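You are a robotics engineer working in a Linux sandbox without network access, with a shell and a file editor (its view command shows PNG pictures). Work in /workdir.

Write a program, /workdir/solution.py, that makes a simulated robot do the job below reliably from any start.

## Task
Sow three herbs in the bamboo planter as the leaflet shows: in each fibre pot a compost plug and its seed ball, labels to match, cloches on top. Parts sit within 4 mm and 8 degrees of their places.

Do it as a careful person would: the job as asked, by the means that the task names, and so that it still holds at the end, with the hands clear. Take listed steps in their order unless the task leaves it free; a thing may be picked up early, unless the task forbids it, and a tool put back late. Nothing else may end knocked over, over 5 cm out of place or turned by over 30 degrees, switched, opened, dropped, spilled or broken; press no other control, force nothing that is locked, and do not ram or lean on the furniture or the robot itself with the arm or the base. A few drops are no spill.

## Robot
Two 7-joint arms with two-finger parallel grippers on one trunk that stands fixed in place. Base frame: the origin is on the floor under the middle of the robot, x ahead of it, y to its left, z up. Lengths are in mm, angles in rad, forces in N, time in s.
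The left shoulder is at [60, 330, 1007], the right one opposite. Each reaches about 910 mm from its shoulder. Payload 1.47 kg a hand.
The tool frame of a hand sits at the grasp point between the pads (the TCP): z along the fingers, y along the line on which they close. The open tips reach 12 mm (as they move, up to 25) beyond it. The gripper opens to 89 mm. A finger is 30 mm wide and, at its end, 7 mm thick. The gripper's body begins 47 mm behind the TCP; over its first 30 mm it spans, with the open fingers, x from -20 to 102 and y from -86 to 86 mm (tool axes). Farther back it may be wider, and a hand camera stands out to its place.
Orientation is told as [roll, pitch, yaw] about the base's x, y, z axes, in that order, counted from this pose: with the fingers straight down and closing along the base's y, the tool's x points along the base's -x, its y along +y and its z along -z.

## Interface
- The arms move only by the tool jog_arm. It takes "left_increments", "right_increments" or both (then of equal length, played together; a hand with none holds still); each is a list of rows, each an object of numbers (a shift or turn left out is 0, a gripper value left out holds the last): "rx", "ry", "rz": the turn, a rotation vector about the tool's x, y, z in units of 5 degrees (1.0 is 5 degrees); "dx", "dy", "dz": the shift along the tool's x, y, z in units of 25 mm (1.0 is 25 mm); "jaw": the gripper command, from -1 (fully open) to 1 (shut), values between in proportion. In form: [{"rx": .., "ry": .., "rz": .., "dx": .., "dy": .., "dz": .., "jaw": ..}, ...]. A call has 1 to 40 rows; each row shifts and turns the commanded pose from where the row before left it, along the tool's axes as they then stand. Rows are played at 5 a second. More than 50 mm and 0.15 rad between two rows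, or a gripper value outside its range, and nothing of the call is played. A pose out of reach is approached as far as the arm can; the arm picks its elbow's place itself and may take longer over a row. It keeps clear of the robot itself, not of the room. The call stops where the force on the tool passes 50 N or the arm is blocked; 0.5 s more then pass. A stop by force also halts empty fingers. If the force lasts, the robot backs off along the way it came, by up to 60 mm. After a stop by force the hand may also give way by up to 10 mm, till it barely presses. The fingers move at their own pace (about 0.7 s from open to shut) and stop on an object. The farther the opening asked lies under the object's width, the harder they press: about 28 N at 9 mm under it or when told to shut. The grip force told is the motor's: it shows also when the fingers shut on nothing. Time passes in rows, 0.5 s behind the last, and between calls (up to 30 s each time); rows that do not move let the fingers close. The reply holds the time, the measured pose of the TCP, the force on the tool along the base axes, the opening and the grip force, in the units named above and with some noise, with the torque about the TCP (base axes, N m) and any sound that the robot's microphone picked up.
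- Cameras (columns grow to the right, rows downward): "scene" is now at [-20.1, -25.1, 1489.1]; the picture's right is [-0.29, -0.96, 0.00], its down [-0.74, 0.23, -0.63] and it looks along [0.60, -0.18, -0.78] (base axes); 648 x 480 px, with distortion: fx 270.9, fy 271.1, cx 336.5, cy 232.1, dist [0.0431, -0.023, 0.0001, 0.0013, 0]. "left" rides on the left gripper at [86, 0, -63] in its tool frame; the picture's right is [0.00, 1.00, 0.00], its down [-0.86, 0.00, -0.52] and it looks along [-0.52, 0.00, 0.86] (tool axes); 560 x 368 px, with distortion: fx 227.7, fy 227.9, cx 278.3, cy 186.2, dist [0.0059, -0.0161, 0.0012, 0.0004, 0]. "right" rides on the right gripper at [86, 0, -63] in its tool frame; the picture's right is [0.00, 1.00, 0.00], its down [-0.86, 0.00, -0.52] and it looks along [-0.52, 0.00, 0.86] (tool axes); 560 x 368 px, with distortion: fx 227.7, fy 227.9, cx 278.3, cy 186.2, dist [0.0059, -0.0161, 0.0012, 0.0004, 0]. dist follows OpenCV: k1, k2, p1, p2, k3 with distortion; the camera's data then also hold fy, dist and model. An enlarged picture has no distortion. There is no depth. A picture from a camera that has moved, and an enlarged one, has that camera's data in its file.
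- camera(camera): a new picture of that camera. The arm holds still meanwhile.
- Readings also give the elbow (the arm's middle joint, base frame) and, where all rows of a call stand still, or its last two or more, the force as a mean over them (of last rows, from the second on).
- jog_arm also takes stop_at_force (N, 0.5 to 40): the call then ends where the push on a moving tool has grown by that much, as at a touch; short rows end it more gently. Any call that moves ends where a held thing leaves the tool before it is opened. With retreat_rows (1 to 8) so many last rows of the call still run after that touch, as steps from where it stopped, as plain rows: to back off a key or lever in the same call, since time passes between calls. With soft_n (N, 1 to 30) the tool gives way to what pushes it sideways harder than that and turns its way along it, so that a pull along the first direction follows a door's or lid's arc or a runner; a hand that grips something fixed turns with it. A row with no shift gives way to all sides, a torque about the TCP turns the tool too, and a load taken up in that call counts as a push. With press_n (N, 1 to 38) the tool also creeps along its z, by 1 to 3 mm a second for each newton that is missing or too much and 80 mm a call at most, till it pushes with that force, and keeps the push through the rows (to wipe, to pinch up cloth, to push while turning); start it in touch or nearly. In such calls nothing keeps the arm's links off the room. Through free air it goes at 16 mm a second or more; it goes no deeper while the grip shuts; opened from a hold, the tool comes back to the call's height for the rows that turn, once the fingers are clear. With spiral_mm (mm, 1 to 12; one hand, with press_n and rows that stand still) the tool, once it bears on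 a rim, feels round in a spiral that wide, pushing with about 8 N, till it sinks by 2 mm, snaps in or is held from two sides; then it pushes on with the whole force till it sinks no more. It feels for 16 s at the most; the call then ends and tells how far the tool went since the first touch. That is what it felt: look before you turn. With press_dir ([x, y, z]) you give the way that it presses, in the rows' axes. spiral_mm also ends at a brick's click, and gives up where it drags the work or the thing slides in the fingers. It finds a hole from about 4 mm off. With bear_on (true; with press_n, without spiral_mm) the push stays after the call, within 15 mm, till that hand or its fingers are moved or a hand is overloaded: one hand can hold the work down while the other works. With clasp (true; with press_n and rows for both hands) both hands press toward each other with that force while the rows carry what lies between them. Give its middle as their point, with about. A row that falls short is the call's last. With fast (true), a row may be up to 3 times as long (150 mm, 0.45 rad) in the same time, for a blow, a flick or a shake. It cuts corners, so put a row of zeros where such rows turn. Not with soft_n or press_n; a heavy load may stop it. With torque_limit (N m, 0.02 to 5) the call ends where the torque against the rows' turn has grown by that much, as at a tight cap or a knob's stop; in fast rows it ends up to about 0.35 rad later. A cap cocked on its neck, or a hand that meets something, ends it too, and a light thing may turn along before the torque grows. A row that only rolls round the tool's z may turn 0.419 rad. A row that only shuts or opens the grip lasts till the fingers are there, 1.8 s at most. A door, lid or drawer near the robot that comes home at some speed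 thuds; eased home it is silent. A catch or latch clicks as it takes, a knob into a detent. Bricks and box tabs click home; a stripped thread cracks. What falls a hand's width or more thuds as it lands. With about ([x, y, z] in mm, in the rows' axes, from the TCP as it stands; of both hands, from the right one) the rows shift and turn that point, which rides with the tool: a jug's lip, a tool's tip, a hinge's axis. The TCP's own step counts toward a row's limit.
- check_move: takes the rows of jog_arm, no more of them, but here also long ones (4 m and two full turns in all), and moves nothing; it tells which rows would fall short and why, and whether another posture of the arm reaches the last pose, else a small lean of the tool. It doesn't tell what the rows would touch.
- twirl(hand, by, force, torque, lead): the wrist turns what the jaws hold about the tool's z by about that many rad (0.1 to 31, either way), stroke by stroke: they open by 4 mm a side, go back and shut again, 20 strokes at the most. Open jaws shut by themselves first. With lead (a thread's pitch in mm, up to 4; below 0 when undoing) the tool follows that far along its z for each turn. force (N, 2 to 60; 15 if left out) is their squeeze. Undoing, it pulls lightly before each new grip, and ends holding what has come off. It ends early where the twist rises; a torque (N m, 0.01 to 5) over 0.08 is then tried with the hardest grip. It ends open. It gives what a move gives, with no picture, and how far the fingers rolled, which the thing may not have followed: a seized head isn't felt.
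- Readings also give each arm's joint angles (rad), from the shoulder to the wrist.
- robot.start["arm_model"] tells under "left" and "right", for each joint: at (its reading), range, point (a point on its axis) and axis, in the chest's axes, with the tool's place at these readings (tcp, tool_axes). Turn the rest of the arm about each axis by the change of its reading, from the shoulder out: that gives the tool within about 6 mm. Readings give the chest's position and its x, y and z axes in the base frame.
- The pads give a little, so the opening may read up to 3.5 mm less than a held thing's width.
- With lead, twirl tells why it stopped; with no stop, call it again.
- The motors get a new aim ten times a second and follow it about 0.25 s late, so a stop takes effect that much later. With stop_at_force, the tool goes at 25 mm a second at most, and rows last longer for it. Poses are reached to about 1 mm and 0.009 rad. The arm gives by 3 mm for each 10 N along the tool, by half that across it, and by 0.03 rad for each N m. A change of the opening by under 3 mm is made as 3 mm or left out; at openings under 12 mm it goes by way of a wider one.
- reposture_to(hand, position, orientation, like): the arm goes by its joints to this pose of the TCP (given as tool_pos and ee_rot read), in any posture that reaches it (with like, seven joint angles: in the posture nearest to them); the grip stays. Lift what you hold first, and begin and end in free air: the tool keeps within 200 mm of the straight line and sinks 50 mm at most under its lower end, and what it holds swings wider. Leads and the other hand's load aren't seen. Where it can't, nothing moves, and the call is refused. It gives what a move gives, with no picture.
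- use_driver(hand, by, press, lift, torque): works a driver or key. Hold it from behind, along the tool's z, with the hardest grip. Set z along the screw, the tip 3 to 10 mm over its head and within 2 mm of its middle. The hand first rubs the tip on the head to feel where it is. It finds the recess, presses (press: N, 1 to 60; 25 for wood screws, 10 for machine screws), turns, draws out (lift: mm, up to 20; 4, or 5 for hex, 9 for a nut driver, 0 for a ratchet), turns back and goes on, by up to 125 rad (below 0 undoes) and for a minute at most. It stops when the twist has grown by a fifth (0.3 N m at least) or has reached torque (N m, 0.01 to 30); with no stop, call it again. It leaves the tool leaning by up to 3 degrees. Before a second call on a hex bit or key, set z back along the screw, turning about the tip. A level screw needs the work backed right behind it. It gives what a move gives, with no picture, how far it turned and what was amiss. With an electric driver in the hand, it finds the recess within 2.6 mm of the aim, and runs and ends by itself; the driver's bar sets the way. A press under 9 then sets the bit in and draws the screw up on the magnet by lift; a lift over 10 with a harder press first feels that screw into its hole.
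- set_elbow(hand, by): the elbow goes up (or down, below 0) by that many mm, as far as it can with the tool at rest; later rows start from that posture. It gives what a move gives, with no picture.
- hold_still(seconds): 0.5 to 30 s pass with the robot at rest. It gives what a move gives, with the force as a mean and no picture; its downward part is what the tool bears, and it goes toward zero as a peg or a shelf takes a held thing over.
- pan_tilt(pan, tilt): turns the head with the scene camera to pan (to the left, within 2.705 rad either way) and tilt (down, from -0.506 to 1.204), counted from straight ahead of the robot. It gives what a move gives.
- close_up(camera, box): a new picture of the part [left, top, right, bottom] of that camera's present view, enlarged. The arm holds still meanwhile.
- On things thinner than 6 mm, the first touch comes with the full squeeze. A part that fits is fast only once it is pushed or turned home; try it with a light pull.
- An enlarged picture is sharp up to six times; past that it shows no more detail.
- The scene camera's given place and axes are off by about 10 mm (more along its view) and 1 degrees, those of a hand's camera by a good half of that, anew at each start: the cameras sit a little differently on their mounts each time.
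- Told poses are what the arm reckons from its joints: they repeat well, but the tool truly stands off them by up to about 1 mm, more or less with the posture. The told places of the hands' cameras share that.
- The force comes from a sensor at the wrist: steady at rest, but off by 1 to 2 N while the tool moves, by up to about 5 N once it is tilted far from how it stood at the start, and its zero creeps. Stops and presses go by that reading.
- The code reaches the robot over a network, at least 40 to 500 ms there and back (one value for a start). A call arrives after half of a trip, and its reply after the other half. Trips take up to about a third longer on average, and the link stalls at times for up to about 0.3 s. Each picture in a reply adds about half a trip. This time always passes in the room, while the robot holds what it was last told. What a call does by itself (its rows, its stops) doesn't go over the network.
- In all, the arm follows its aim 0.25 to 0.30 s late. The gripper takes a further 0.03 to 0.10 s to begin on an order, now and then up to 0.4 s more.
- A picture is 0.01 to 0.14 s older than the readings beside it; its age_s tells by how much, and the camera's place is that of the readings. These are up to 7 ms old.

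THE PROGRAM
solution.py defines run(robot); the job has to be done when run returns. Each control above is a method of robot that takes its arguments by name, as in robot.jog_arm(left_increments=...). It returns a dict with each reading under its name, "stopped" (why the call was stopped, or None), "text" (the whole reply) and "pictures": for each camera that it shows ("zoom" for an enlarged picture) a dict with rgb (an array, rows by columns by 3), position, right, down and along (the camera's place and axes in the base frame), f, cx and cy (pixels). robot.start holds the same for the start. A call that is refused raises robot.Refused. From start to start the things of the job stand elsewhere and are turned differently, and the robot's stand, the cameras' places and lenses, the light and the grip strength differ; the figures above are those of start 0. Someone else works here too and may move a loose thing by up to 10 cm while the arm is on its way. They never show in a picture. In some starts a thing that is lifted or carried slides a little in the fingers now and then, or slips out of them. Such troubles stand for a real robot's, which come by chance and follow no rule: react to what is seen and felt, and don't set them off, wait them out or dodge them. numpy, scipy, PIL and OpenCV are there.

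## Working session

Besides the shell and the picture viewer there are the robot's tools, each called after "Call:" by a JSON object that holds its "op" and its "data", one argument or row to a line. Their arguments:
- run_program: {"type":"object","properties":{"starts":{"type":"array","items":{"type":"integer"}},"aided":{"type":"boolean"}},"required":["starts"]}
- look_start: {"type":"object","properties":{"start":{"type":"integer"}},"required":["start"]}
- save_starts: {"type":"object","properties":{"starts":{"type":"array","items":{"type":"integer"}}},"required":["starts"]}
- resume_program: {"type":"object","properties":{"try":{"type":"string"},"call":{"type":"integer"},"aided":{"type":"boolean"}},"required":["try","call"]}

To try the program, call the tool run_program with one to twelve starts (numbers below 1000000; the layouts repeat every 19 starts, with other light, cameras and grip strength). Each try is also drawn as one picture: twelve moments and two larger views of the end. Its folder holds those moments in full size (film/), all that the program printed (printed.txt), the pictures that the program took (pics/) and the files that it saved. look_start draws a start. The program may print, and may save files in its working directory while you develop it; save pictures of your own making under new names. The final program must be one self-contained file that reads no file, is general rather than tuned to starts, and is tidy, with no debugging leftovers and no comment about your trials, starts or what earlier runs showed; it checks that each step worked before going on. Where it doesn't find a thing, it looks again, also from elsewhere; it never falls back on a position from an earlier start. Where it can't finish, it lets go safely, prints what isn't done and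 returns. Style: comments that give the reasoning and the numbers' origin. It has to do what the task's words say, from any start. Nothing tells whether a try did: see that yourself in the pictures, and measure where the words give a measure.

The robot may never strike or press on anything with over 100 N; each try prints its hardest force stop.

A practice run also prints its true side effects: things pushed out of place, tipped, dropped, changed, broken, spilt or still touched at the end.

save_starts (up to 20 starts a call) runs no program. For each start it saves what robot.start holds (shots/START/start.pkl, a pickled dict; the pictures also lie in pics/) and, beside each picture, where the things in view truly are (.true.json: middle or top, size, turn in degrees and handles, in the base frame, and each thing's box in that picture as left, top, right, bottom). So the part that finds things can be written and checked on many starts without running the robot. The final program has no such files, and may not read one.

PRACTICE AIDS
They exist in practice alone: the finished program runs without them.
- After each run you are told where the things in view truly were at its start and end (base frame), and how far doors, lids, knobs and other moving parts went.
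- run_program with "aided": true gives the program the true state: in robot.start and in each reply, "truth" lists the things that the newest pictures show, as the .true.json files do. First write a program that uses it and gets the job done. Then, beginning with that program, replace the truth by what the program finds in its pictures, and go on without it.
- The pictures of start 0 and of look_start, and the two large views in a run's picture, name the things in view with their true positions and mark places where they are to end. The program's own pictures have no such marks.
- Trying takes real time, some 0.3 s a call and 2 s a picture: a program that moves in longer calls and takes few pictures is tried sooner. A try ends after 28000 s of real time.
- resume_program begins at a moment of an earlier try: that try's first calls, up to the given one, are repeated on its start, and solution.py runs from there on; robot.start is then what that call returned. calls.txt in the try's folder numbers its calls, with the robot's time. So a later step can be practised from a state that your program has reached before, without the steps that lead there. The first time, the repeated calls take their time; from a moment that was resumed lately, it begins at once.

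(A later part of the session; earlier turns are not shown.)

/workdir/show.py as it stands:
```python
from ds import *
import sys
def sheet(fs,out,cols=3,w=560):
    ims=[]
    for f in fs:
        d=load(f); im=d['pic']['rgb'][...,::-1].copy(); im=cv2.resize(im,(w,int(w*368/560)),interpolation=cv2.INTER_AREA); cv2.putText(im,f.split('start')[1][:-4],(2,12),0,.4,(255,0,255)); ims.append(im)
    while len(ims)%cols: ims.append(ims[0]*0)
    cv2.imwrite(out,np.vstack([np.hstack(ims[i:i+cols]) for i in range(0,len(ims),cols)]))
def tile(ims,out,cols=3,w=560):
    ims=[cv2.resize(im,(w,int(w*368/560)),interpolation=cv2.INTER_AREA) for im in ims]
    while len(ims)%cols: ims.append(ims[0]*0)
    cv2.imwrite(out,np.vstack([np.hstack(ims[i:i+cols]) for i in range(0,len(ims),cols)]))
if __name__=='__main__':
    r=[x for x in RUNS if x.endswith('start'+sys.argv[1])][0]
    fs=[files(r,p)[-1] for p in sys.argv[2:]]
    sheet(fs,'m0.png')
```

```bash
cd /workdir && grep -nE "PRINT|INSPECT|PLAN|STRAY|misfit" runs/014_start5/log.txt | cut -c1-220
```

```text
5:[16 30s] misfit [0.47 0.42 0.27 0.36]
7:[16 30s] PLAN fibre pot 2 [ 491. -118.  739.] pitch 0 120 120
26:[32 75s] INSPECT fibre pot 2 0.37 [0.36 0.07] 0.6
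27:[32 75s] PLAN fibre pot 1 [602.  14. 738.] pitch 0 120 120
31:[35 80s] PRINT Station 2: the fibre pot is not where it was.
37:[41 88s] STRAY True fibre pot [682.35  74.75 739.82] 1 None | est-true [-0.52  1.09  0.32] tilt 0
38:[41 88s] PLAN fibre pot 1 [ 400. -163.  739.] pitch 0 120 120
54:[54 114s] INSPECT fibre pot 1 1.16 [ 1.16 -0.03] 0.2
55:[54 114s] PLAN fibre pot 0 [682.  75. 740.] pitch 10 180 120
60:[58 121s] PRINT Station 1: the fibre pot is not where it was.
67:[65 131s] STRAY True fibre pot [682.8   71.2  741.36] 3 None | est-true [-0.42 -0.39  1.82] tilt 0
68:[65 131s] PLAN fibre pot 0 [683.  71. 741.] pitch 10 180 120
86:[79 160s] INSPECT fibre pot 0 0.27 [0.26 0.07] 0.3
87:[79 160s] PLAN compost plug 2 [ 332. -101.  738.] pitch 0 120 120
105:[94 183s] INSPECT compost plug 2 2.49 [-0.22 -2.48] 0.7
106:[94 183s] PLAN compost plug 1 [375. -38. 738.] pitch 0 120 120
123:[108 207s] INSPECT compost plug 1 0.45 [ 0.4  -0.21] 0.7
124:[108 207s] PLAN compost plug 0 [518.  74. 738.] pitch 0 120 120
141:[122 230s] INSPECT compost plug 0 1.17 [-0.04 -1.17] 0.5
146:[127 236s] STRAY True blue seed ball [ 486.57 -289.45  748.97] 0 None | est-true [-0.43 -2.45 -3.03] tilt 0
147:[127 236s] PLAN blue seed ball 2 [ 487. -289.  749.] pitch 0 120 120
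164:[141 257s] INSPECT blue seed ball 2 0.95 [-0.02 -0.95] 0.0
165:[141 257s] PLAN yellow seed ball 1 [ 451. -252.  750.] pitch 0 120 120
182:[155 278s] INSPECT yellow seed ball 1 0.31 [-0.28  0.12] 0.0
183:[155 278s] PLAN red seed ball 0 [ 522. -323.  750.] pitch 0 120 120
198:[167 295s] INSPECT red seed ball 0 1.74 [-0.98 -1.44] 0.0
199:[167 295s] PLAN red label 0 [ 626. -392.  746.] pitch 0 148 124
223:[187 324s] INSPECT red label 0 1.23 [0.08 1.23] 1.5
224:[187 324s] PLAN yellow label 1 [ 659. -431.  746.] pitch 0 134 124
228:[190 329s] PRINT Station 2: the yellow label is not where it was.
234:[196 337s] STRAY True yellow label [ 670.11 -415.87  748.34] 4 None | est-true [-0.24  0.06  0.72] tilt 4
235:[196 337s] PLAN yellow label 1 [ 670. -416.  748.] pitch 0 156 124
253:[210 360s] INSPECT yellow label 1 0.78 [-0.78  0.03] 0.6
254:[210 360s] PLAN blue label 2 [ 592. -356.  746.] pitch 5 125 124
258:[213 364s] PRINT Station 3: the blue label is not where it was.
264:[219 372s] STRAY True blue label [ 579.79 -373.54  748.17] 5 None | est-true [-0.94 -0.09 -0.48] tilt 6
265:[219 372s] PLAN blue label 2 [ 580. -374.  748.] pitch 5 157 124
316:[257 424s] PRINT Station 3: the blue label does not go into its place.
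325:[266 440s] STRAY True blue label [ 582.35 -376.13  745.13] 8 None | est-true [ 0.52  0.12 -3.79] tilt 6
326:[266 440s] PLAN blue label 2 [ 582. -376.  745.] pitch 5 158 124
384:[311 500s] PRINT Station 3: the blue label does not go into its place.
393:[320 516s] STRAY True blue label [ 578.6  -375.97  745.28] 6 None | est-true [-1.43 -0.81 -3.44] tilt 6
394:[320 516s] PLAN blue label 2 [ 579. -376.  745.] pitch 5 158 124
460:[373 585s] PRINT Station 3: the blue label does not go into its place.
470:[382 602s] STRAY True blue label [ 578.02 -376.32  746.36] 6 None | est-true [-0.91 -0.21 -2.36] tilt 6
471:[382 602s] PLAN blue label 2 [ 578. -376.  746.] pitch 5 160 124
524:[422 655s] PRINT Station 3: the blue label does not go into its place.
533:[431 671s] STRAY True blue label [ 577.55 -376.71  745.01] 5 None | est-true [-1.34 -0.58 -3.7 ] tilt 6
534:[431 671s] PLAN blue label 2 [ 578. -377.  745.] pitch 5 160 124
593:[477 732s] PRINT Station 3: the blue label does not go into its place.
603:[486 748s] STRAY True blue label [ 581.9  -377.11  744.72] 8 None | est-true [ 0.49 -0.74 -4.28] tilt 6
604:[486 748s] PLAN blue label 2 [ 582. -377.  745.] pitch 5 160 124
624:[502 774s] INSPECT blue label 2 2.16 [-2.09 -0.54] 0.3
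625:[502 774s] PLAN cloche 0 [ 855. -354.  738.] pitch 30 150 120
641:[514 796s] INSPECT cloche 0 0.54 [-0.43 -0.32] 2.1
642:[514 796s] PLAN cloche 1 [ 747. -492.  738.] pitch 10 120 120
660:[529 820s] INSPECT cloche 1 0.43 [ 0.23 -0.36] 1.6
661:[529 820s] PLAN cloche 2 [ 839. -564.  738.] pitch 30 165 120
680:[544 845s] INSPECT cloche 2 0.17 [ 0.11 -0.13] 0.4
```

```bash
cd /workdir && grep -nE "PRINT|INSPECT|PLAN|STRAY|misfit" runs/014_start4/log.txt | cut -c1-220
```

```text
5:[16 27s] misfit [0.43 0.34 0.38 0.19]
7:[16 27s] PLAN fibre pot 2 [453. -85. 738.] pitch 0 105 135
25:[31 72s] INSPECT fibre pot 2 0.21 [0.01 0.21] 0.6
26:[31 72s] PLAN fibre pot 1 [557.  35. 738.] pitch 0 135 135
44:[45 95s] INSPECT fibre pot 1 0.96 [ 0.96 -0.07] 0.4
45:[45 95s] PLAN fibre pot 0 [ 391. -155.  738.] pitch 0 135 135
61:[58 116s] INSPECT fibre pot 0 1.19 [ 0.91 -0.77] 0.4
62:[58 116s] PLAN compost plug 2 [463.  51. 738.] pitch 0 135 135
81:[73 139s] INSPECT compost plug 2 0.49 [-0.26  0.41] 0.7
82:[73 139s] PLAN compost plug 1 [368. -45. 738.] pitch 0 135 135
102:[89 164s] INSPECT compost plug 1 0.23 [0.08 0.21] 0.7
103:[89 164s] PLAN compost plug 0 [ 321. -103.  738.] pitch 0 135 135
120:[103 187s] INSPECT compost plug 0 2.04 [ 1.31 -1.57] 0.6
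121:[103 187s] PLAN blue seed ball 2 [ 508. -305.  750.] pitch 0 135 135
140:[119 210s] INSPECT blue seed ball 2 0.45 [-0.14 -0.43] 0.0
141:[119 210s] PLAN yellow seed ball 1 [ 473. -268.  750.] pitch 0 135 135
160:[134 232s] INSPECT yellow seed ball 1 0.39 [-0.29  0.25] 0.0
161:[134 232s] PLAN red seed ball 0 [ 542. -341.  750.] pitch 0 120 135
182:[151 256s] INSPECT red seed ball 0 1.15 [ 0.01 -1.15] 0.0
183:[151 256s] PLAN red label 0 [ 643. -402.  746.] pitch 0 144 136
203:[167 283s] INSPECT red label 0 1.37 [ 0.03 -1.37] 1.2
204:[167 283s] PLAN yellow label 1 [ 668. -452.  746.] pitch 0 118 136
224:[183 308s] INSPECT yellow label 1 0.49 [-0.03 -0.49] 0.2
225:[183 308s] PLAN blue label 2 [ 624. -364.  746.] pitch 10 119 136
235:[192 322s] PRINT Station 3: the blue label slipped out of the fingers.
241:[198 329s] STRAY False
246:[202 338s] STRAY False
251:[206 349s] STRAY False
256:[210 358s] STRAY False
261:[214 366s] STRAY True blue label [ 652.65 -325.27  742.  ] 16 None | est-true [-15.68  23.89  45.65] tilt 90
262:[214 366s] PLAN blue label 2 [ 653. -325.  742.] pitch 10 113 136
266:[217 375s] PRINT Station 3: the blue label is not where it was.
272:[223 383s] STRAY False
277:[227 391s] STRAY False
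282:[231 402s] STRAY False
287:[235 411s] STRAY False
292:[239 419s] STRAY False
297:[243 428s] STRAY False
298:[243 428s] PRINT The hand finds no blue label that it can get at.
303:[247 438s] STRAY False
308:[251 447s] STRAY False
313:[255 458s] STRAY False
318:[259 467s] STRAY False
323:[263 475s] STRAY True blue label [ 658.15 -330.49  743.36] 23 None | est-true [-12.25  25.19  45.12] tilt 90
324:[263 475s] PLAN blue label 2 [ 658. -330.  743.] pitch 10 101 136
330:[268 489s] PRINT Station 3: the blue label is not where it was.
336:[274 498s] STRAY False
341:[278 506s] STRAY False
347:[283 518s] STRAY False
352:[287 526s] STRAY True blue label [ 656.16 -330.22  733.48] 14 None | est-true [-16.53  18.94  37.56] tilt 90
353:[287 526s] PLAN blue label 2 [ 656. -330.  733.] pitch 10 209 136
357:[290 533s] PRINT Station 3: the blue label is not where it was.
363:[296 543s] STRAY False
368:[300 551s] STRAY False
373:[304 562s] STRAY False
378:[308 570s] STRAY False
383:[312 578s] STRAY True blue label [ 640.03 -310.57  776.25] 22 None | est-true [-22.78  39.6   78.44] tilt 90
384:[312 578s] PLAN blue label 2 [ 640. -311.  776.] pitch 10 157 136
388:[315 586s] PRINT Station 3: the blue label is not where it was.
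393:[320 593s] STRAY False
398:[324 602s] STRAY False
403:[328 612s] STRAY False
408:[332 621s] STRAY False
413:[336 629s] STRAY False
418:[340 638s] STRAY False
419:[340 638s] PRINT The hand finds no blue label that it can get at.
421:[341 646s] PRINT Not done: the label at station 3.
422:[341 646s] PRINT Not done: the cloche at station 1.
423:[341 646s] PRINT Not done: the cloche at station 2.
424:[341 646s] PRINT Not done: the cloche at station 3.
```

```bash
cd /workdir && sed -n 199,330p runs/014_start5/log.txt | cut -c1-250
```

```text
[167 295s] PLAN red label 0 [ 626. -392.  746.] pitch 0 148 124
[168 297s]   jaws 20.0 19.6 0.0
[169 300s]   move [ 626.2 -390.4  881.9] 148 0.0 top 882 {'pace': 40.0} err [0.7 0.3 0.1] [-0.2 -0.   0. ] q [ 0.3  0.5 -0.5  1.7  0.2  1.   0.3] F [0.1, 0.2, 0.1] 19.6 0.1 
[170 300s]   fit 48 red label m 0.75 d [-0.21 -4.44  0.  ] tilt 1.7 yaw 143.7 | est-true [ 0.04 -2.36 -1.06] tilt 2
[171 302s]   move [ 626.5 -394.7  881.9] 144 0.0 top 882 {'pace': 40.0} err [0.6 0.  0. ] [-0.3  0.   0.2] q [ 0.3  0.5 -0.5  1.7  0.2  1.   0.4] F [0.0, 0.2, 0.0] 19.6 0.1 
[172 302s]   fit 49 red label m 0.80 d [-0.59 -0.46  0.02] tilt 2.2 yaw 148.0 | est-true [-0.18 -2.59 -1.05] tilt 2
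[173 305s]   move [ 626.5 -394.8  843.8] 148 0.0 top 844 {'pace': 6.0, 'touch': 4.0} err [0.1 0.  0.9] [ 0.2  0.1 -0. ] q [ 0.3  0.5 -0.4  1.8  0.3  0.9  0.3] F [-0.1, 0.1, 0.2] 19.6 0.0 
[174 306s]   jaws 0.0 2.4 20.8
[175 308s]   move [ 626.6 -394.4  878.3] 148 -0.1 top 878 {'pace': 12.0} err [0.1 0.3 0.5] [-0.  0. -0.] q [ 0.3  0.5 -0.5  1.7  0.2  1.   0.3] F [0.1, 0.0, -0.1] 2.4 20.2 
[176 312s]   move [ 640.6 -123.1  877.3] 124 -0.1 top 919 {'pace': 30.0} err [-0.4 -0.  -0. ] [-0.2  0.   0.2] q [ 0.7  0.6 -0.4  1.5  0.3  1.1  1.2] F [0.1, 0.1, 0.1] 2.4 20.4 
[177 312s]   fit 50 red label m 1.00 seen 0.50 d [-3.65 -0.09  0.03] tilt 1.5 | est-true [-1.87 -0.07 -2.12] tilt 0
[177 312s]   planter [ 659.63 -235.65  772.46] -56.26
[178 313s]   move [ 641.2 -124.3  877.4] 124 1.3 top 877 {} err [ 0.4 -0.2  0. ] [-0.1 -0.   0.2] q [ 0.7  0.6 -0.4  1.5  0.3  1.1  1.2] F [0.0, 0.1, 0.0] 2.4 20.4 
[179 313s]   fit 51 red label m 1.00 seen 0.50 d [ 0.04 -0.06 -0.  ] tilt 0.3 | est-true [-0.68  0.41 -1.82] tilt 2
[179 313s]   planter [ 659.88 -235.78  772.46] -56.23
[180 315s]   move [ 650.5 -137.8  877.4] 124 1.2 top 877 {} err [0.4 0.2 0.1] [-0.3 -0.1  0.2] q [ 0.6  0.6 -0.4  1.5  0.3  1.1  1.1] F [0.3, -0.1, 0.1] 2.4 21.2 
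[181 316s]   move [ 650.5 -137.8  877.4] 124 1.2 top 877 {} err [0.4 0.3 0. ] [-0.3 -0.1 -0.3] q [ 0.6  0.6 -0.4  1.5  0.3  1.1  1.2] F [0.2, 0.1, 0.0] 2.4 20.5 
[182 317s]   move [ 650.5 -137.8  877.4] 124 1.2 top 877 {} err [0.4 0.3 0. ] [-0.3 -0.1 -0.3] q [ 0.6  0.6 -0.4  1.5  0.3  1.1  1.2] F [0.2, 0.1, 0.1] 2.4 21.0 
[183 318s]   move [ 650.5 -137.8  877.4] 124 1.2 top 877 {} err [ 0.  -0.3  0.1] [0.3 0.4 0.2] q [ 0.6  0.6 -0.4  1.5  0.3  1.1  1.1] F [0.2, 0.2, -0.1] 2.4 20.7 
[184 321s]   move [ 650.5 -137.8  844.4] 124 1.2 top 844 {'pace': 4.0, 'touch': 3.0} err [-0.4 -0.2 -0.5] [ 0.3 -0.1  0.2] q [ 0.6  0.7 -0.4  1.5  0.3  1.   1.1] F [0.1, 0.2, 0.0] 2.4 20.8 
[185 322s]   jaws 16.0 16.0 0.0
[186 324s]   move [ 650.2 -138.   889. ] 124 1.0 top 889 {'pace': 15.0} err [-0.3 -0.2  0.2] [ 0.  0. -0.] q [ 0.6  0.6 -0.4  1.5  0.3  1.1  1.1] F [0.2, 0.1, 0.2] 16.0 0.1 
[187 324s]   planter [ 660.05 -235.69  772.46] -56.27
[187 324s]   fit 52 red label m 1.00 seen 1.00 d [-0.   -0.02 -0.  ] tilt 1.5 | est-true [-1.38  0.74 -1.06] tilt 2
[187 324s] INSPECT red label 0 1.23 [0.08 1.23] 1.5
[187 324s] PLAN yellow label 1 [ 659. -431.  746.] pitch 0 134 124
[188 325s]   jaws 20.0 20.1 0.0
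[189 329s]   move [ 659.9 -429.2  881.9] 134 0.0 top 889 {'pace': 40.0} err [-0.5 -0.2  0.1] [-0.2 -0.1 -0.1] q [ 0.2  0.6 -0.5  1.5  0.3  1.1  0.5] F [0.2, 0.1, 0.2] 20.1 0.0 
[190 329s]   fit 53 yellow label m 0.47 d [10.46 10.27  0.05] tilt 3.5 yaw 3.3 | est-true [-2.02 -3.7  -1.07] tilt 4
[190 329s] PRINT Station 2: the yellow label is not where it was.
[191 330s]   move [ 658.7 -429.5  888.5] 134 0.1 top 888 {'pace': 15.0} err [0.1 0.4 0.2] [-0.2 -0.   0. ] q [ 0.2  0.6 -0.5  1.5  0.3  1.1  0.5] F [0.2, 0.1, 0.1] 20.1 0.1 
[192 333s]   move [ 660.1 -368.1  928.5] 124 20.0 top 928 {'pace': 40.0} err [-0.  -0.2  0.7] [-0.   0.2  0. ] q [ 0.6  0.4 -0.6  1.8 -0.1  0.8  1. ] F [0.0, 0.1, 0.1] 20.1 0.1 
[193 334s]   jaws 89.0 88.7 0.0
[195 337s]   move [ 601.9 -407.   928.5] 124 20.0 top 929 {'pace': 40.0} err [ 0.3 -0.1 -0.5] [-0.   0.2  0. ] q [ 0.6  0.2 -0.7  2.  -0.2  0.7  1.1] F [0.1, 0.2, 0.1] 88.7 0.0 
[195 337s]   jaws 89.0 88.7 0.0
[196 337s] STRAY True yellow label [ 670.11 -415.87  748.34] 4 None | est-true [-0.24  0.06  0.72] tilt 4
[196 337s] PLAN yellow label 1 [ 670. -416.  748.] pitch 0 156 124
[197 339s]   jaws 20.0 19.6 0.0
[198 342s]   move [ 668.  -420.7  883.6] 156 0.0 top 928 {'pace': 40.0} err [-0.3  0.3  0.1] [-0.2 -0.2 -0.1] q [ 0.2  0.6 -0.4  1.5  0.3  1.1  0.1] F [0.2, 0.1, 0.2] 19.6 0.0 
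[199 342s]   fit 56 yellow label m 1.00 d [-0.9  -0.37  0.04] tilt 3.9 yaw 152.4 | est-true [-0.68 -0.29  0.77] tilt 4
[200 345s]   move [ 667.8 -421.   845.6] 152 0.0 top 846 {'pace': 6.0, 'touch': 4.0} err [-0.   0.1 -0.2] [-0.2 -0.   0.2] q [ 0.2  0.7 -0.5  1.5  0.3  1.   0.1] F [0.2, 0.0, 0.3] 19.6 0.0 
[201 346s]   jaws 0.0 2.4 20.3
[202 348s]   move [ 668.  -420.7  880.6] 153 0.1 top 881 {'pace': 12.0} err [0.2 0.  0. ] [-0.2  0.1 -0. ] q [ 0.2  0.6 -0.5  1.5  0.3  1.1  0.2] F [0.4, 0.1, 0.1] 2.4 20.8 
[203 352s]   move [ 689.6 -196.7  877.8] 124 0.1 top 921 {'pace': 30.0} err [ 0.6 -0.6 -0.1] [ 0.1 -0.1  0.1] q [ 0.5  0.7 -0.5  1.3  0.3  1.2  1. ] F [-0.1, 0.0, 0.0] 2.4 20.7 
[204 352s]   fit 57 yellow label m 1.00 seen 0.53 d [-0.25 -0.15 -0.  ] tilt 0.3 | est-true [-1.57 -0.41  0.08] tilt 0
[204 352s]   planter [ 659.53 -235.94  772.46] -56.21
[205 353s]   move [ 698.2 -210.3  877.8] 124 0.2 top 878 {} err [ 0.  -0.1  0.2] [ 0.1 -0.1  0. ] q [ 0.5  0.8 -0.5  1.3  0.4  1.2  1. ] F [0.1, 0.2, 0.0] 2.4 21.0 
[206 356s]    reply ["stopped in row 11 (right hand): the force on the tool changed by as much as was asked; the commanded pose now lies on the row's line, as far along as the tool g"] [698.7, -209.8, 846.4] [0.1, 0.1, 0.7] 2.4
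[206 356s]   move [ 698.2 -210.3  844.8] 124 0.2 top 845 {'pace': 4.0, 'touch': 3.0} err [0.5 0.5 1.6] [ 0.1 -0.1  0. ] q [ 0.5  0.8 -0.5  1.3  0.4  1.1  1. ] F [0.1, 0.1, 0.7] 2.4 21.0 STOPPED
[207 357s]   move [ 698.2 -210.3  844.8] 124 0.2 top 845 {'pace': 4.0, 'touch': 8.0} err [0.5 0.2 1.6] [ 0.3 -0.1  0. ] q [ 0.5  0.8 -0.5  1.3  0.4  1.1  1. ] F [-0.6, 0.7, 3.2] 2.4 20.9 
[208 358s]   jaws 16.0 16.0 0.1
[209 360s]   move [ 698.4 -210.   889.6] 124 0.1 top 890 {'pace': 15.0} err [-0.3 -0.6  0.2] [ 0.1 -0.1  0. ] q [ 0.5  0.7 -0.5  1.3  0.3  1.2  1. ] F [0.3, 0.2, 0.0] 16.0 0.1 
[210 360s]   planter [ 659.6  -235.89  772.46] -56.22
[210 360s]   fit 58 yellow label m 0.95 seen 1.00 d [-0.55  0.44  0.03] tilt 0.6 | est-true [-1.45  0.44 -1.01] tilt 0
[210 360s] INSPECT yellow label 1 0.78 [-0.78  0.03] 0.6
[210 360s] PLAN blue label 2 [ 592. -356.  746.] pitch 5 125 124
[211 361s]   jaws 20.0 20.1 0.0
[212 364s]   move [ 591.7 -354.4  881.8] 125 5.0 top 890 {'pace': 40.0} err [-0.2 -0.   0.8] [ 0.   0.  -0.3] q [ 0.6  0.3 -0.6  2.   0.1  0.9  0.8] F [0.3, 0.3, 0.2] 20.1 0.0 
[213 364s]   fit 59 blue label m 0.00 d [0. 0. 0.] tilt 0.0 yaw 0.0 | est-true [15.31 16.87 -2.04] tilt 6
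[213 364s] PRINT Station 3: the blue label is not where it was.
[214 365s]   move [ 590.9 -354.8  888.5] 125 4.9 top 888 {'pace': 15.0} err [ 0.4  0.4 -0.5] [-0.1 -0.   0. ] q [ 0.6  0.3 -0.6  2.   0.1  0.9  0.8] F [0.1, 0.2, 0.0] 20.1 0.0 
[215 368s]   move [ 592.6 -293.4  928.5] 124 20.0 top 928 {'pace': 40.0} err [0.1 0.2 0. ] [-0.   0.   0.4] q [ 0.8  0.2 -0.7  2.  -0.3  0.8  1.3] F [0.1, 0.3, 0.2] 20.1 0.0 
[216 370s]   jaws 89.0 88.7 0.2
[218 372s]   move [ 534.4 -332.3  928.5] 124 20.0 top 928 {'pace': 40.0} err [0.5 0.6 0.1] [-0.2  0.2 -0. ] q [ 0.8 -0.  -0.7  2.3 -0.5  0.8  1.4] F [0.1, 0.5, 0.1] 88.7 0.1 
[218 372s]   jaws 89.0 88.7 0.1
[219 372s] STRAY True blue label [ 579.79 -373.54  748.17] 5 None | est-true [-0.94 -0.09 -0.48] tilt 6
[219 372s] PLAN blue label 2 [ 580. -374.  748.] pitch 5 157 124
[220 375s]   jaws 20.0 19.6 0.1
[221 378s]   move [ 572.  -372.   883.2] 157 5.0 top 929 {'pace': 40.0} err [0.1 0.1 0.7] [-0.2 -0.  -0.2] q [ 0.7  0.3 -0.8  2.1  0.2  0.8  0.2] F [0.2, 0.3, 0.2] 19.6 0.0 
[222 378s]   fit 62 blue label m 0.99 d [-5.96  2.82  0.01] tilt 1.8 yaw 150.6 | est-true [-3.85  0.99 -0.34] tilt 6
[223 380s]   move [ 570.9 -371.7  883.5] 151 5.0 top 884 {'pace': 40.0} err [ 0.2 -0.2  0.2] [-0.1 -0.   0.2] q [ 0.7  0.3 -0.8  2.1  0.2  0.8  0.3] F [0.0, 0.2, 0.3] 19.6 0.0 
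[224 380s]   fit 63 blue label m 1.00 d [-0.37  0.25  0.02] tilt 2.0 yaw -26.5 | est-true [-4.11  1.05 -0.33] tilt 6
[225 383s]   move [ 570.7 -371.9  845.5] 154 5.0 top 845 {'pace': 6.0, 'touch': 4.0} err [ 0.7 -0.1 -0.1] [-0.2  0.2 -0.4] q [ 0.6  0.3 -0.7  2.1  0.3  0.7  0.2] F [0.0, 0.2, 0.0] 19.6 0.0 
[226 385s]   jaws 0.0 2.4 20.7
[227 386s]   move [ 571.5 -372.   879.4] 153 4.9 top 879 {'pace': 12.0} err [ 0.1 -0.4  0. ] [-0.3  0.1  0. ] q [ 0.7  0.3 -0.8  2.1  0.2  0.8  0.2] F [0.1, 0.1, 0.1] 2.4 20.7 
[228 390s]   move [ 737.1 -269.1  876.7] 124 4.9 top 919 {'pace': 30.0} err [ 0.  -0.1  0.2] [ 0.  -0.1  0.3] q [ 0.5  0.9 -0.7  1.1  0.5  1.2  0.9] F [0.1, 0.3, 0.3] 2.4 20.8 
[229 390s]   fit 64 blue label m 0.98 seen 0.48 d [-0.13 -0.67 -0.  ] tilt 0.3 | est-true [-3.09  2.98  0.09] tilt 5
[229 390s]   planter [ 659.57 -235.85  772.46] -56.29
[230 391s]   move [ 746.8 -282.7  876.7] 124 4.6 top 877 {} err [ 0.1  0.5 -0.3] [-0.1  0.2 -0.1] q [ 0.4  0.9 -0.6  1.   0.5  1.3  0.9] F [-0.1, 0.2, 0.2] 2.4 20.7 
[231 393s]    reply ["stopped in row 4 (right hand): the force on the tool changed by as much as was asked; the commanded pose now lies on the row's line, as far along as the tool go"] [747.0, -282.4, 871.3] [-0.1, 0.1, 0.7] 2.4
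[231 393s]   move [ 746.8 -282.7  843.7] 124 4.6 top 844 {'pace': 4.0, 'touch': 3.0} err [ 0.2  0.3 27.6] [-0.1  0.2 -0.1] q [ 0.4  0.9 -0.6  1.   0.5  1.2  0.9] F [-0.1, 0.1, 0.7] 2.4 19.8 STOPPED
[232 394s]   move [ 746.8 -282.7  876.7] 124 4.6 top 877 {'pace': 12.0} err [ 0.2  0.4 -0.8] [ 0.3 -0.3 -0.1] q [ 0.4  0.9 -0.6  1.1  0.5  1.2  0.9] F [0.1, 0.1, 0.0] 2.4 20.5 
[233 396s]   move [ 737.9 -269.3  876.7] 124 4.6 top 887 {'pace': 30.0} err [ 0.5 -0.3  0.2] [-0.2 -0.2 -0.1] q [ 0.5  0.9 -0.6  1.1  0.4  1.2  0.9] F [0.2, 0.2, 0.1] 2.4 20.1 
[234 396s]   fit 65 blue label m 0.98 seen 0.48 d [-0.27 -0.15 -0.  ] tilt 0.3 | est-true [-3.    3.13  0.11] tilt 5
[234 396s]   planter [ 659.51 -235.85  772.46] -56.22
[235 397s]   move [ 747.2 -282.9  876.7] 124 4.5 top 877 {} err [ 0.1 -0.2 -0.3] [ 0.1 -0.1  0.2] q [ 0.4  0.9 -0.6  1.   0.5  1.2  0.9] F [0.1, 0.3, 0.1] 2.4 21.0 
[236 399s]    reply ["stopped in row 3 (right hand): the force on the tool changed by as much as was asked; the commanded pose now lies on the row's line, as far along as the tool go"] [747.2, -283.1, 871.2] [0.2, 0.2, 0.5] 2.4
[236 399s]   move [ 747.2 -282.9  843.7] 124 4.5 top 844 {'pace': 4.0, 'touch': 3.0} err [ 0.  -0.2 27.5] [ 0.1 -0.1  0.2] q [ 0.4  0.9 -0.6  1.1  0.5  1.2  0.9] F [0.2, 0.2, 0.5] 2.4 20.0 STOPPED
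[237 400s]   move [ 747.2 -282.9  876.7] 124 4.5 top 877 {'pace': 12.0} err [ 0.3 -0.5 -0.5] [ 0.1 -0.1  0.2] q [ 0.4  0.9 -0.6  1.1  0.5  1.2  0.9] F [0.2, 0.3, 0.1] 2.4 20.7 
[238 402s]   move [ 738.9 -269.2  876.7] 124 4.5 top 887 {'pace': 30.0} err [0.  0.3 0.1] [-0.3  0.3  0.2] q [ 0.5  0.9 -0.6  1.1  0.4  1.2  0.9] F [0.0, 0.2, 0.1] 2.4 20.3 
[239 402s]   fit 66 blue label m 0.98 seen 0.47 d [ 0.75  0.04 -0.  ] tilt 0.7 | est-true [-2.91  3.35  0.11] tilt 5
[239 402s]   planter [ 659.41 -236.01  772.46] -56.26
[240 403s]   move [ 747.6 -282.7  876.7] 124 4.1 top 877 {} err [ 0.1  0.4 -0.1] [-0.2  0.  -0.3] q [ 0.4  0.9 -0.6  1.   0.4  1.3  0.9] F [0.1, 0.2, 0.2] 2.4 20.3 
[241 405s]    reply ["stopped in row 4 (right hand): the force on the tool changed by as much as was asked; the commanded pose now lies on the row's line, as far along as the tool go"] [748.1, -282.0, 871.1] [0.2, 0.2, 0.6] 2.4
[241 405s]   move [ 747.6 -282.7  843.7] 124 4.1 top 844 {'pace': 4.0, 'touch': 3.0} err [ 0.5  0.7 27.4] [-0.3 -0.  -0.3] q [ 0.4  0.9 -0.6  1.   0.4  1.2  0.9] F [0.2, 0.2, 0.6] 2.4 20.7 STOPPED
[242 406s]   move [ 747.6 -282.7  876.7] 124 4.1 top 877 {'pace': 12.0} err [-0.1 -0.5 -0.4] [ 0.3 -0.1  0.2] q [ 0.4  0.9 -0.6  1.   0.4  1.2  0.9] F [0.1, 0.0, 0.2] 2.4 20.6 
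[243 408s]   move [ 737.5 -270.2  876.7] 124 4.1 top 887 {'pace': 30.0} err [-0. -0. -0.] [-0.2  0.4  0. ] q [ 0.5  0.9 -0.6  1.1  0.4  1.2  0.9] F [0.1, 0.2, -0.1] 2.4 21.2 
[244 408s]   fit 67 blue label m 0.99 seen 0.49 d [ 1.35  0.05 -0.  ] tilt 0.8 | est-true [-2.72  1.86 -0.25] tilt 5
[244 408s]   planter [ 659.66 -236.05  772.46] -56.25
[245 409s]   move [ 746.5 -283.4  876.7] 124 3.4 top 877 {} err [0.2 0.2 0.4] [-0.2 -0.1  0.1] q [ 0.4  0.9 -0.6  1.   0.4  1.3  0.9] F [0.2, 0.3, 0.1] 2.4 20.6 
[246 411s]    reply ["stopped in row 4 (right hand): the force on the tool changed by as much as was asked; the commanded pose now lies on the row's line, as far along as the tool go"] [747.1, -283.5, 871.0] [0.2, 0.3, 0.5] 2.4
[246 411s]   move [ 746.5 -283.4  843.7] 124 3.4 top 844 {'pace': 4.0, 'touch': 3.0} err [ 0.6 -0.1 27.3] [-0.3 -0.2  0.1] q [ 0.4  0.9 -0.6  1.   0.4  1.2  0.9] F [0.2, 0.3, 0.5] 2.4 20.1 STOPPED
[247 412s]   move [ 746.5 -283.4  876.7] 124 3.4 top 877 {'pace': 12.0} err [-0.2  0.6  0.1] [0.4 0.3 0.1] q [ 0.4  0.9 -0.6  1.   0.4  1.3  0.9] F [0.2, 0.2, 0.1] 2.4 20.5 
[248 414s]   move [ 739.4 -268.9  876.7] 124 3.4 top 887 {'pace': 30.0} err [-0.4 -0.5  0.1] [0.1 0.1 0.1] q [ 0.4  0.9 -0.6  1.1  0.4  1.2  0.9] F [0.2, 0.2, 0.1] 2.4 20.4 
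[249 414s]   fit 68 blue label m 0.98 seen 0.50 d [ 0.18 -0.   -0.  ] tilt 0.3 | est-true [-2.68  2.15 -0.11] tilt 4
[249 414s]   planter [ 659.47 -236.16  772.46] -56.25
[250 415s]   move [ 748.1 -282.3  876.7] 124 3.3 top 877 {} err [ 0.2  0.  -0.5] [0.  0.  0.1] q [ 0.4  0.9 -0.6  1.   0.4  1.3  0.9] F [0.1, 0.3, 0.3] 2.4 21.2 
[251 417s]    reply ["stopped in row 3 (right hand): the force on the tool changed by as much as was asked; the commanded pose now lies on the row's line, as far along as the tool go"] [748.7, -282.3, 871.4] [0.1, 0.4, 0.4] 2.4
[251 417s]   move [ 748.1 -282.3  843.7] 124 3.3 top 844 {'pace': 4.0, 'touch': 3.0} err [ 0.6  0.  27.7] [0.  0.  0.1] q [ 0.4  0.9 -0.6  1.   0.4  1.3  0.9] F [0.1, 0.4, 0.4] 2.4 20.5 STOPPED
[252 418s]   move [ 748.1 -282.3  876.7] 124 3.3 top 877 {'pace': 12.0} err [-0.5  0.1 -0.4] [-0.   0.1  0.1] q [ 0.4  0.9 -0.6  1.   0.4  1.3  0.9] F [0.1, 0.3, 0.1] 2.4 20.4 
[253 420s]   move [ 736.9 -270.6  876.7] 124 3.3 top 887 {'pace': 30.0} err [0.3 0.3 0.3] [ 0.  0. -0.] q [ 0.4  0.9 -0.6  1.1  0.4  1.2  0.9] F [0.3, 0.2, 0.1] 2.4 20.9 
[254 420s]   fit 69 blue label m 0.98 seen 0.48 d [-1.65 -0.23  0.01] tilt 0.8 | est-true [-3.03  3.16  0.32] tilt 4
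[254 420s]   planter [ 659.57 -236.16  772.46] -56.24
[255 421s]   move [ 746.4 -284.2  876.7] 124 3.9 top 877 {} err [-0.1 -0.2 -0.2] [-0.1 -0.1 -0.1] q [ 0.4  0.9 -0.6  1.   0.4  1.2  0.9] F [0.2, 0.2, 0.0] 2.4 20.2 
[256 423s]    reply ["stopped in row 3 (right hand): the force on the tool changed by as much as was asked; the commanded pose now lies on the row's line, as far along as the tool go"] [746.3, -284.5, 871.3] [-0.3, 0.2, 0.9] 2.4
[256 423s]   move [ 746.4 -284.2  843.7] 124 3.9 top 844 {'pace': 4.0, 'touch': 3.0} err [-0.1 -0.3 27.6] [-0.1  0.  -0.1] q [ 0.4  0.9 -0.6  1.1  0.4  1.2  0.9] F [-0.3, 0.2, 0.9] 2.4 20.8 STOPPED
[257 424s]   move [ 746.4 -284.2  876.7] 124 3.9 top 877 {'pace': 12.0} err [-0.2  0.5 -0. ] [-0.1 -0.1 -0.1] q [ 0.4  0.9 -0.6  1.   0.4  1.2  0.9] F [0.2, 0.2, 0.0] 2.4 20.5 
[257 424s] PRINT Station 3: the blue label does not go into its place.
[258 428s]   move [ 571.5 -372.   879.4] 153 4.9 top 919 {'pace': 30.0} err [ 0.2 -0.3 -0.4] [ 0.1 -0.1 -0.2] q [ 0.5  0.2 -0.6  2.1  0.2  0.8  0.3] F [0.2, 0.2, 0.3] 2.4 20.6 
[259 430s]   move [ 571.5 -372.   845.4] 153 4.9 top 845 {'pace': 4.0, 'touch': 3.0} err [0.1 0.5 0. ] [ 0.1 -0.1 -0.2] q [ 0.6  0.3 -0.7  2.1  0.2  0.7  0.2] F [0.0, 0.2, 0.1] 2.4 20.1 
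[260 432s]   jaws 16.0 16.0 0.1
[261 433s]   move [ 571.6 -371.4  888.5] 153 4.9 top 888 {'pace': 15.0} err [-0.3 -0.1  0.1] [ 0.1 -0.1  0. ] q [ 0.6  0.2 -0.7  2.1  0.2  0.8  0.3] F [0.0, 0.2, 0.0] 16.0 0.1 
[262 436s]   move [ 572.6 -310.5  928.5] 124 20.0 top 928 {'pace': 40.0} err [0.3 0.2 0.3] [-0.1 -0.1  0.1] q [ 0.8  0.1 -0.7  2.1 -0.3  0.8  1.3] F [0.0, 0.0, 0.1] 16.0 0.0 
[263 437s]   jaws 89.0 88.7 0.0
[265 440s]   move [ 514.4 -349.4  928.5] 124 20.0 top 929 {'pace': 40.0} err [0.4 0.2 0.3] [-0.1  0.3 -0. ] q [ 0.8 -0.1 -0.7  2.3 -0.6  0.8  1.4] F [0.0, 0.3, 0.1] 88.7 0.0 
[265 440s]   jaws 89.0 88.7 0.0
[266 440s] STRAY True blue label [ 582.35 -376.13  745.13] 8 None | est-true [ 0.52  0.12 -3.79] tilt 6
[266 440s] PLAN blue label 2 [ 582. -376.  745.] pitch 5 158 124
[267 442s]   jaws 20.0 20.1 0.1
[268 445s]   move [ 571.2 -371.8  879.6] 158 5.0 top 929 {'pace': 40.0} err [-0.9 -0.8 -0.6] [0. 0. 0.] q [ 0.7  0.3 -0.8  2.1  0.3  0.8  0.1] F [0.0, 0.1, 0.0] 20.1 0.0 
[269 445s]   fit 72 blue label m 1.00 d [-12.23   3.43   0.02] tilt 0.7 yaw 154.5 | est-true [-5.93  1.88 -3.36] tilt 6
[270 447s]   move [ 568.1 -370.9  880.5] 154 5.0 top 880 {} err [ 0.3  0.1 -0.2] [ 0.1 -0.1  0.2] q [ 0.7  0.3 -0.8  2.1  0.2  0.8  0.2] F [0.2, 0.3, 0.1] 20.1 0.0 
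```

```bash
cd /workdir && sed -n 225,242p runs/014_start4/log.txt | cut -c1-250; ls runs/014_start5 | sed -n 60,110p | tr '\n' ' '
```

```text
[183 308s] PLAN blue label 2 [ 624. -364.  746.] pitch 10 119 136
[184 309s]   jaws 20.0 19.9 0.1
[185 312s]   move [ 623.3 -357.7  880.8] 119 10.0 top 887 {'pace': 40.0} err [ 0.1 -0.1 -0.1] [-0.  -0.1  0.2] q [-0.7  0.5  0.8  1.9 -0.6  1.   1.4] F [0.0, 0.3, 0.4] 19.9 0.1 
[186 312s]   fit 53 blue label m 1.00 d [-1.53  2.69  0.02] tilt 1.8 yaw -61.7 | est-true [-1.14  0.92 -1.73] tilt 2
[187 314s]   move [ 622.6 -355.9  880.8] 118 10.0 top 881 {} err [ 1.1  0.3 -0.1] [-0.1 -0.1  0.2] q [-0.7  0.5  0.8  1.8 -0.6  1.   1.5] F [0.1, 0.3, 0.1] 19.9 0.1 
[188 314s]   fit 54 blue label m 1.00 d [-0.26  0.05  0.01] tilt 1.9 yaw -61.1 | est-true [-1.35  0.94 -1.72] tilt 2
[189 317s]   move [ 622.3 -355.9  842.8] 119 10.0 top 843 {'pace': 6.0, 'touch': 4.0} err [ 0.7 -0.2  0.3] [-0.1 -0.   0.1] q [-0.7  0.5  0.7  1.9 -0.7  0.9  1.5] F [0.4, 0.5, 0.1] 19.9 0.1 
[190 318s]   jaws 0.0 2.4 24.6
[191 320s]   move [ 622.9 -356.1  877.2] 119 10.1 top 877 {'pace': 12.0} err [0.4 0.2 0.1] [0. 0. 0.] q [-0.7  0.5  0.8  1.9 -0.6  0.9  1.5] F [-0.1, 0.2, 0.2] 2.4 24.2 
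[192 322s]    reply ['heard: thud', 'stopped in row 8 (right hand): the held thing left the tool; the commanded pose is now the measured one'] [698.1, -265.6, 917.0] [-0.2, 0.2, 0.2] 0.0
[192 322s] PRINT Station 3: the blue label slipped out of the fingers.
[193 323s]   jaws 16.0 16.1 0.1
[194 325s]   move [ 686.8 -205.3  927.8] 136 20.0 top 928 {'pace': 40.0} err [-0.4 -0.3  0.2] [ 0.3 -0.1  0. ] q [-0.3  0.6  0.7  1.5 -0.8  1.1  1.5] F [0.3, 0.2, 0.7] 16.1 0.1 
[195 327s]   jaws 89.0 88.8 0.0
[197 329s]   move [ 637.9 -255.4  927.8] 136 20.0 top 928 {'pace': 40.0} err [ 0.5 -0.1 -0.1] [0.  0.2 0. ] q [-0.5  0.4  0.8  1.8 -0.7  1.   1.4] F [0.4, 0.6, 0.6] 88.8 0.1 
[197 329s]   jaws 89.0 88.8 0.1
[198 329s] STRAY False
[199 335s]   move [ 638.1 -276.6  927.8] 226 20.0 top 928 {'pace': 40.0} err [ 0.4 -0.1  0.2] [-0.3  0.  -0.1] q [-1.1  0.7  1.3  1.9 -0.6  0.8 -0.4] F [-0.5, -0.2, 0.6] 88.8 0.1 
060_search.pkl 061_search.pkl 062_Label_take.pkl 063_Label_take.pkl 064_Label2_line_up.pkl 065_Label2_line_up.pkl 066_Label2_line_up.pkl 067_Label2_line_up.pkl 068_Label2_line_up.pkl 069_Label2_line_up.pkl 070_search.pkl 071_search.pkl 072_Label_take.pkl 073_Label_take.pkl 074_Label2_line_up.pkl 075_Label2_line_up.pkl 076_Label2_line_up.pkl 077_Label2_line_up.pkl 078_Label2_line_up.pkl 079_Label2_line_up.pkl 080_search.pkl 081_search.pkl 082_Label_take.pkl 083_Label_take.pkl 084_Label2_line_up.pkl 085_Label2_line_up.pkl 086_Label2_line_up.pkl 087_Label2_line_up.pkl 088_Label2_line_up.pkl 089_Label2_line_up.pkl 090_search.pkl 091_search.pkl 092_Label_take.pkl 093_Label_take.pkl 094_Label2_line_up.pkl 095_Label2_line_up.pkl 096_Label2_line_up.pkl 097_Label2_line_up.pkl 098_Label2_line_up.pkl 099_Label2_line_up.pkl 100_search.pkl 101_search.pkl 102_Label_take.pkl 103_Label_take.pkl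 104_Label2_line_up.pkl 105_Label2_line_up.pkl 106_Label2_line_up.pkl 107_Label2_line_up.pkl 108_Label2_line_up.pkl 109_Label2_line_up.pkl 110_search.pkl 
```

```bash
cd /workdir && python dl.py 014_start5 48 49 53 56 62 64 && grep -B8 -A3 -E "slipped" runs/014_start1/log.txt | cut -c1-250
```

```text
[40 102s]   move [448.2 -68.4 838. ] 135 0.0 top 857 {'pace': 40.0} err [-0.5 -0.3  0.4] [-0.1  0.1 -0. ] q [-0.3  0.3  0.9  2.2 -0.3  0.8  1.6] F [-0.3, 0.2, 0.5] 77.9 0.1 
[41 102s]   fit 17 fibre pot m 0.90 seen 1.00 d [-1.38  0.71 -0.02] tilt 0.0 | est-true [-2.27  1.11 -0.36] tilt 0
[42 104s]   move [447.7 -66.9 837.9] 135 0.0 top 838 {} err [ 0.3 -0.6  0.7] [ 0.  0. -0.] q [-0.3  0.3  0.9  2.2 -0.3  0.8  1.6] F [-0.3, 0.3, 0.3] 77.9 0.0 
[43 104s]   fit 18 fibre pot m 0.87 seen 1.00 d [ 0.16 -0.33 -0.01] tilt 0.0 | est-true [-2.41  0.76 -0.37] tilt 0
[44 106s]   move [447.6 -67.2 802.9] 135 0.0 top 803 {'pace': 6.0, 'touch': 4.0} err [-0.1  0.   0.2] [ 0.  0. -0.] q [-0.2  0.4  0.8  2.2 -0.4  0.7  1.7] F [-0.6, 0.4, 0.5] 77.9 0.1 
[45 108s]   jaws 62.0 61.9 0.0
[46 109s]   jaws 53.0 50.9 17.8
[47 111s]    reply ['stopped in row 5 (right hand): the held thing left the tool; the commanded pose is now the measured one'] [448.0, -66.9, 837.4] [-0.5, 0.5, 0.4] 52.8
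[47 111s] PRINT Station 2: the fibre pot slipped out of the fingers.
[48 112s]   jaws 70.0 69.9 0.0
[49 114s]   move [448.1 -66.9 889.2] 135 0.2 top 889 {'pace': 15.0} err [-0.6  0.5  0. ] [ 0.1 -0.1 -0. ] q [-0.3  0.1  0.9  2.2 -0.2  0.9  1.5] F [-0.3, 0.1, 0.3] 69.9 0.1 
[50 116s]   move [438.8  -6.  929.2] 133 20.0 top 929 {'pace': 40.0} err [ 0.4  0.2 -0.1] [0.1 0.3 0.1] q [-0.   0.3  0.9  2.  -0.6  1.2  2. ] F [-0.6, 0.9, 1.1] 69.9 0.1 
--
[69 154s]   jaws 78.0 77.9 0.1
[70 158s]   move [ 361.5 -132.2  837.9] 135 0.0 top 858 {'pace': 40.0} err [-0.5 -0.2  0.7] [-0.1  0.1 -0.1] q [-0.2 -0.2  0.8  2.6  0.2  0.7  1.2] F [0.1, 0.0, 0.4] 77.9 0.0 
[71 158s]   fit 24 fibre pot m 0.85 seen 1.00 d [-1.19  0.39 -0.07] tilt 0.0 | est-true [-1.05 -0.03 -0.41] tilt 0
[72 160s]   move [ 360.9 -131.   802.9] 135 0.0 top 803 {'pace': 6.0, 'touch': 4.0} err [-0.5 -0.1  0.4] [-0.1  0.1 -0. ] q [-0.3 -0.1  0.9  2.6  0.1  0.6  1.3] F [-0.3, 0.6, 0.6] 77.9 0.1 
[73 162s]   jaws 62.0 61.9 0.0
[74 164s]    reply ['stopped in row 1 (right hand): the held thing left the tool; the commanded pose is now the measured one'] [360.8, -130.9, 803.3] [-0.7, 0.3, 1.4] 55.9
[74 164s]   jaws 53.0 55.9 8.5
[75 165s]    reply ['stopped in row 4 (right hand): the held thing left the tool; the commanded pose is now the measured one'] [360.9, -131.3, 837.0] [-0.7, 0.3, 0.0] 54.0
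[75 165s] PRINT Station 1: the fibre pot slipped out of the fingers.
[76 166s]   jaws 70.0 69.9 0.1
[77 168s]   move [ 361.1 -131.3  889.2] 135 -0.2 top 889 {'pace': 15.0} err [-0.4  0.2  0.3] [ 0.1 -0.1  0. ] q [-0.2 -0.4  0.7  2.5  0.3  0.9  1.1] F [0.0, 0.3, -0.1] 69.9 0.1 
[78 170s]   move [352.  -70.7 929.2] 133 20.0 top 929 {'pace': 40.0} err [-0.2  0.1 -0.2] [-0.1  0.1 -0.1] q [-0.3 -0.4  1.1  2.4  0.   1.   1.6] F [-0.8, 0.9, 1.0] 69.9 0.1 
```

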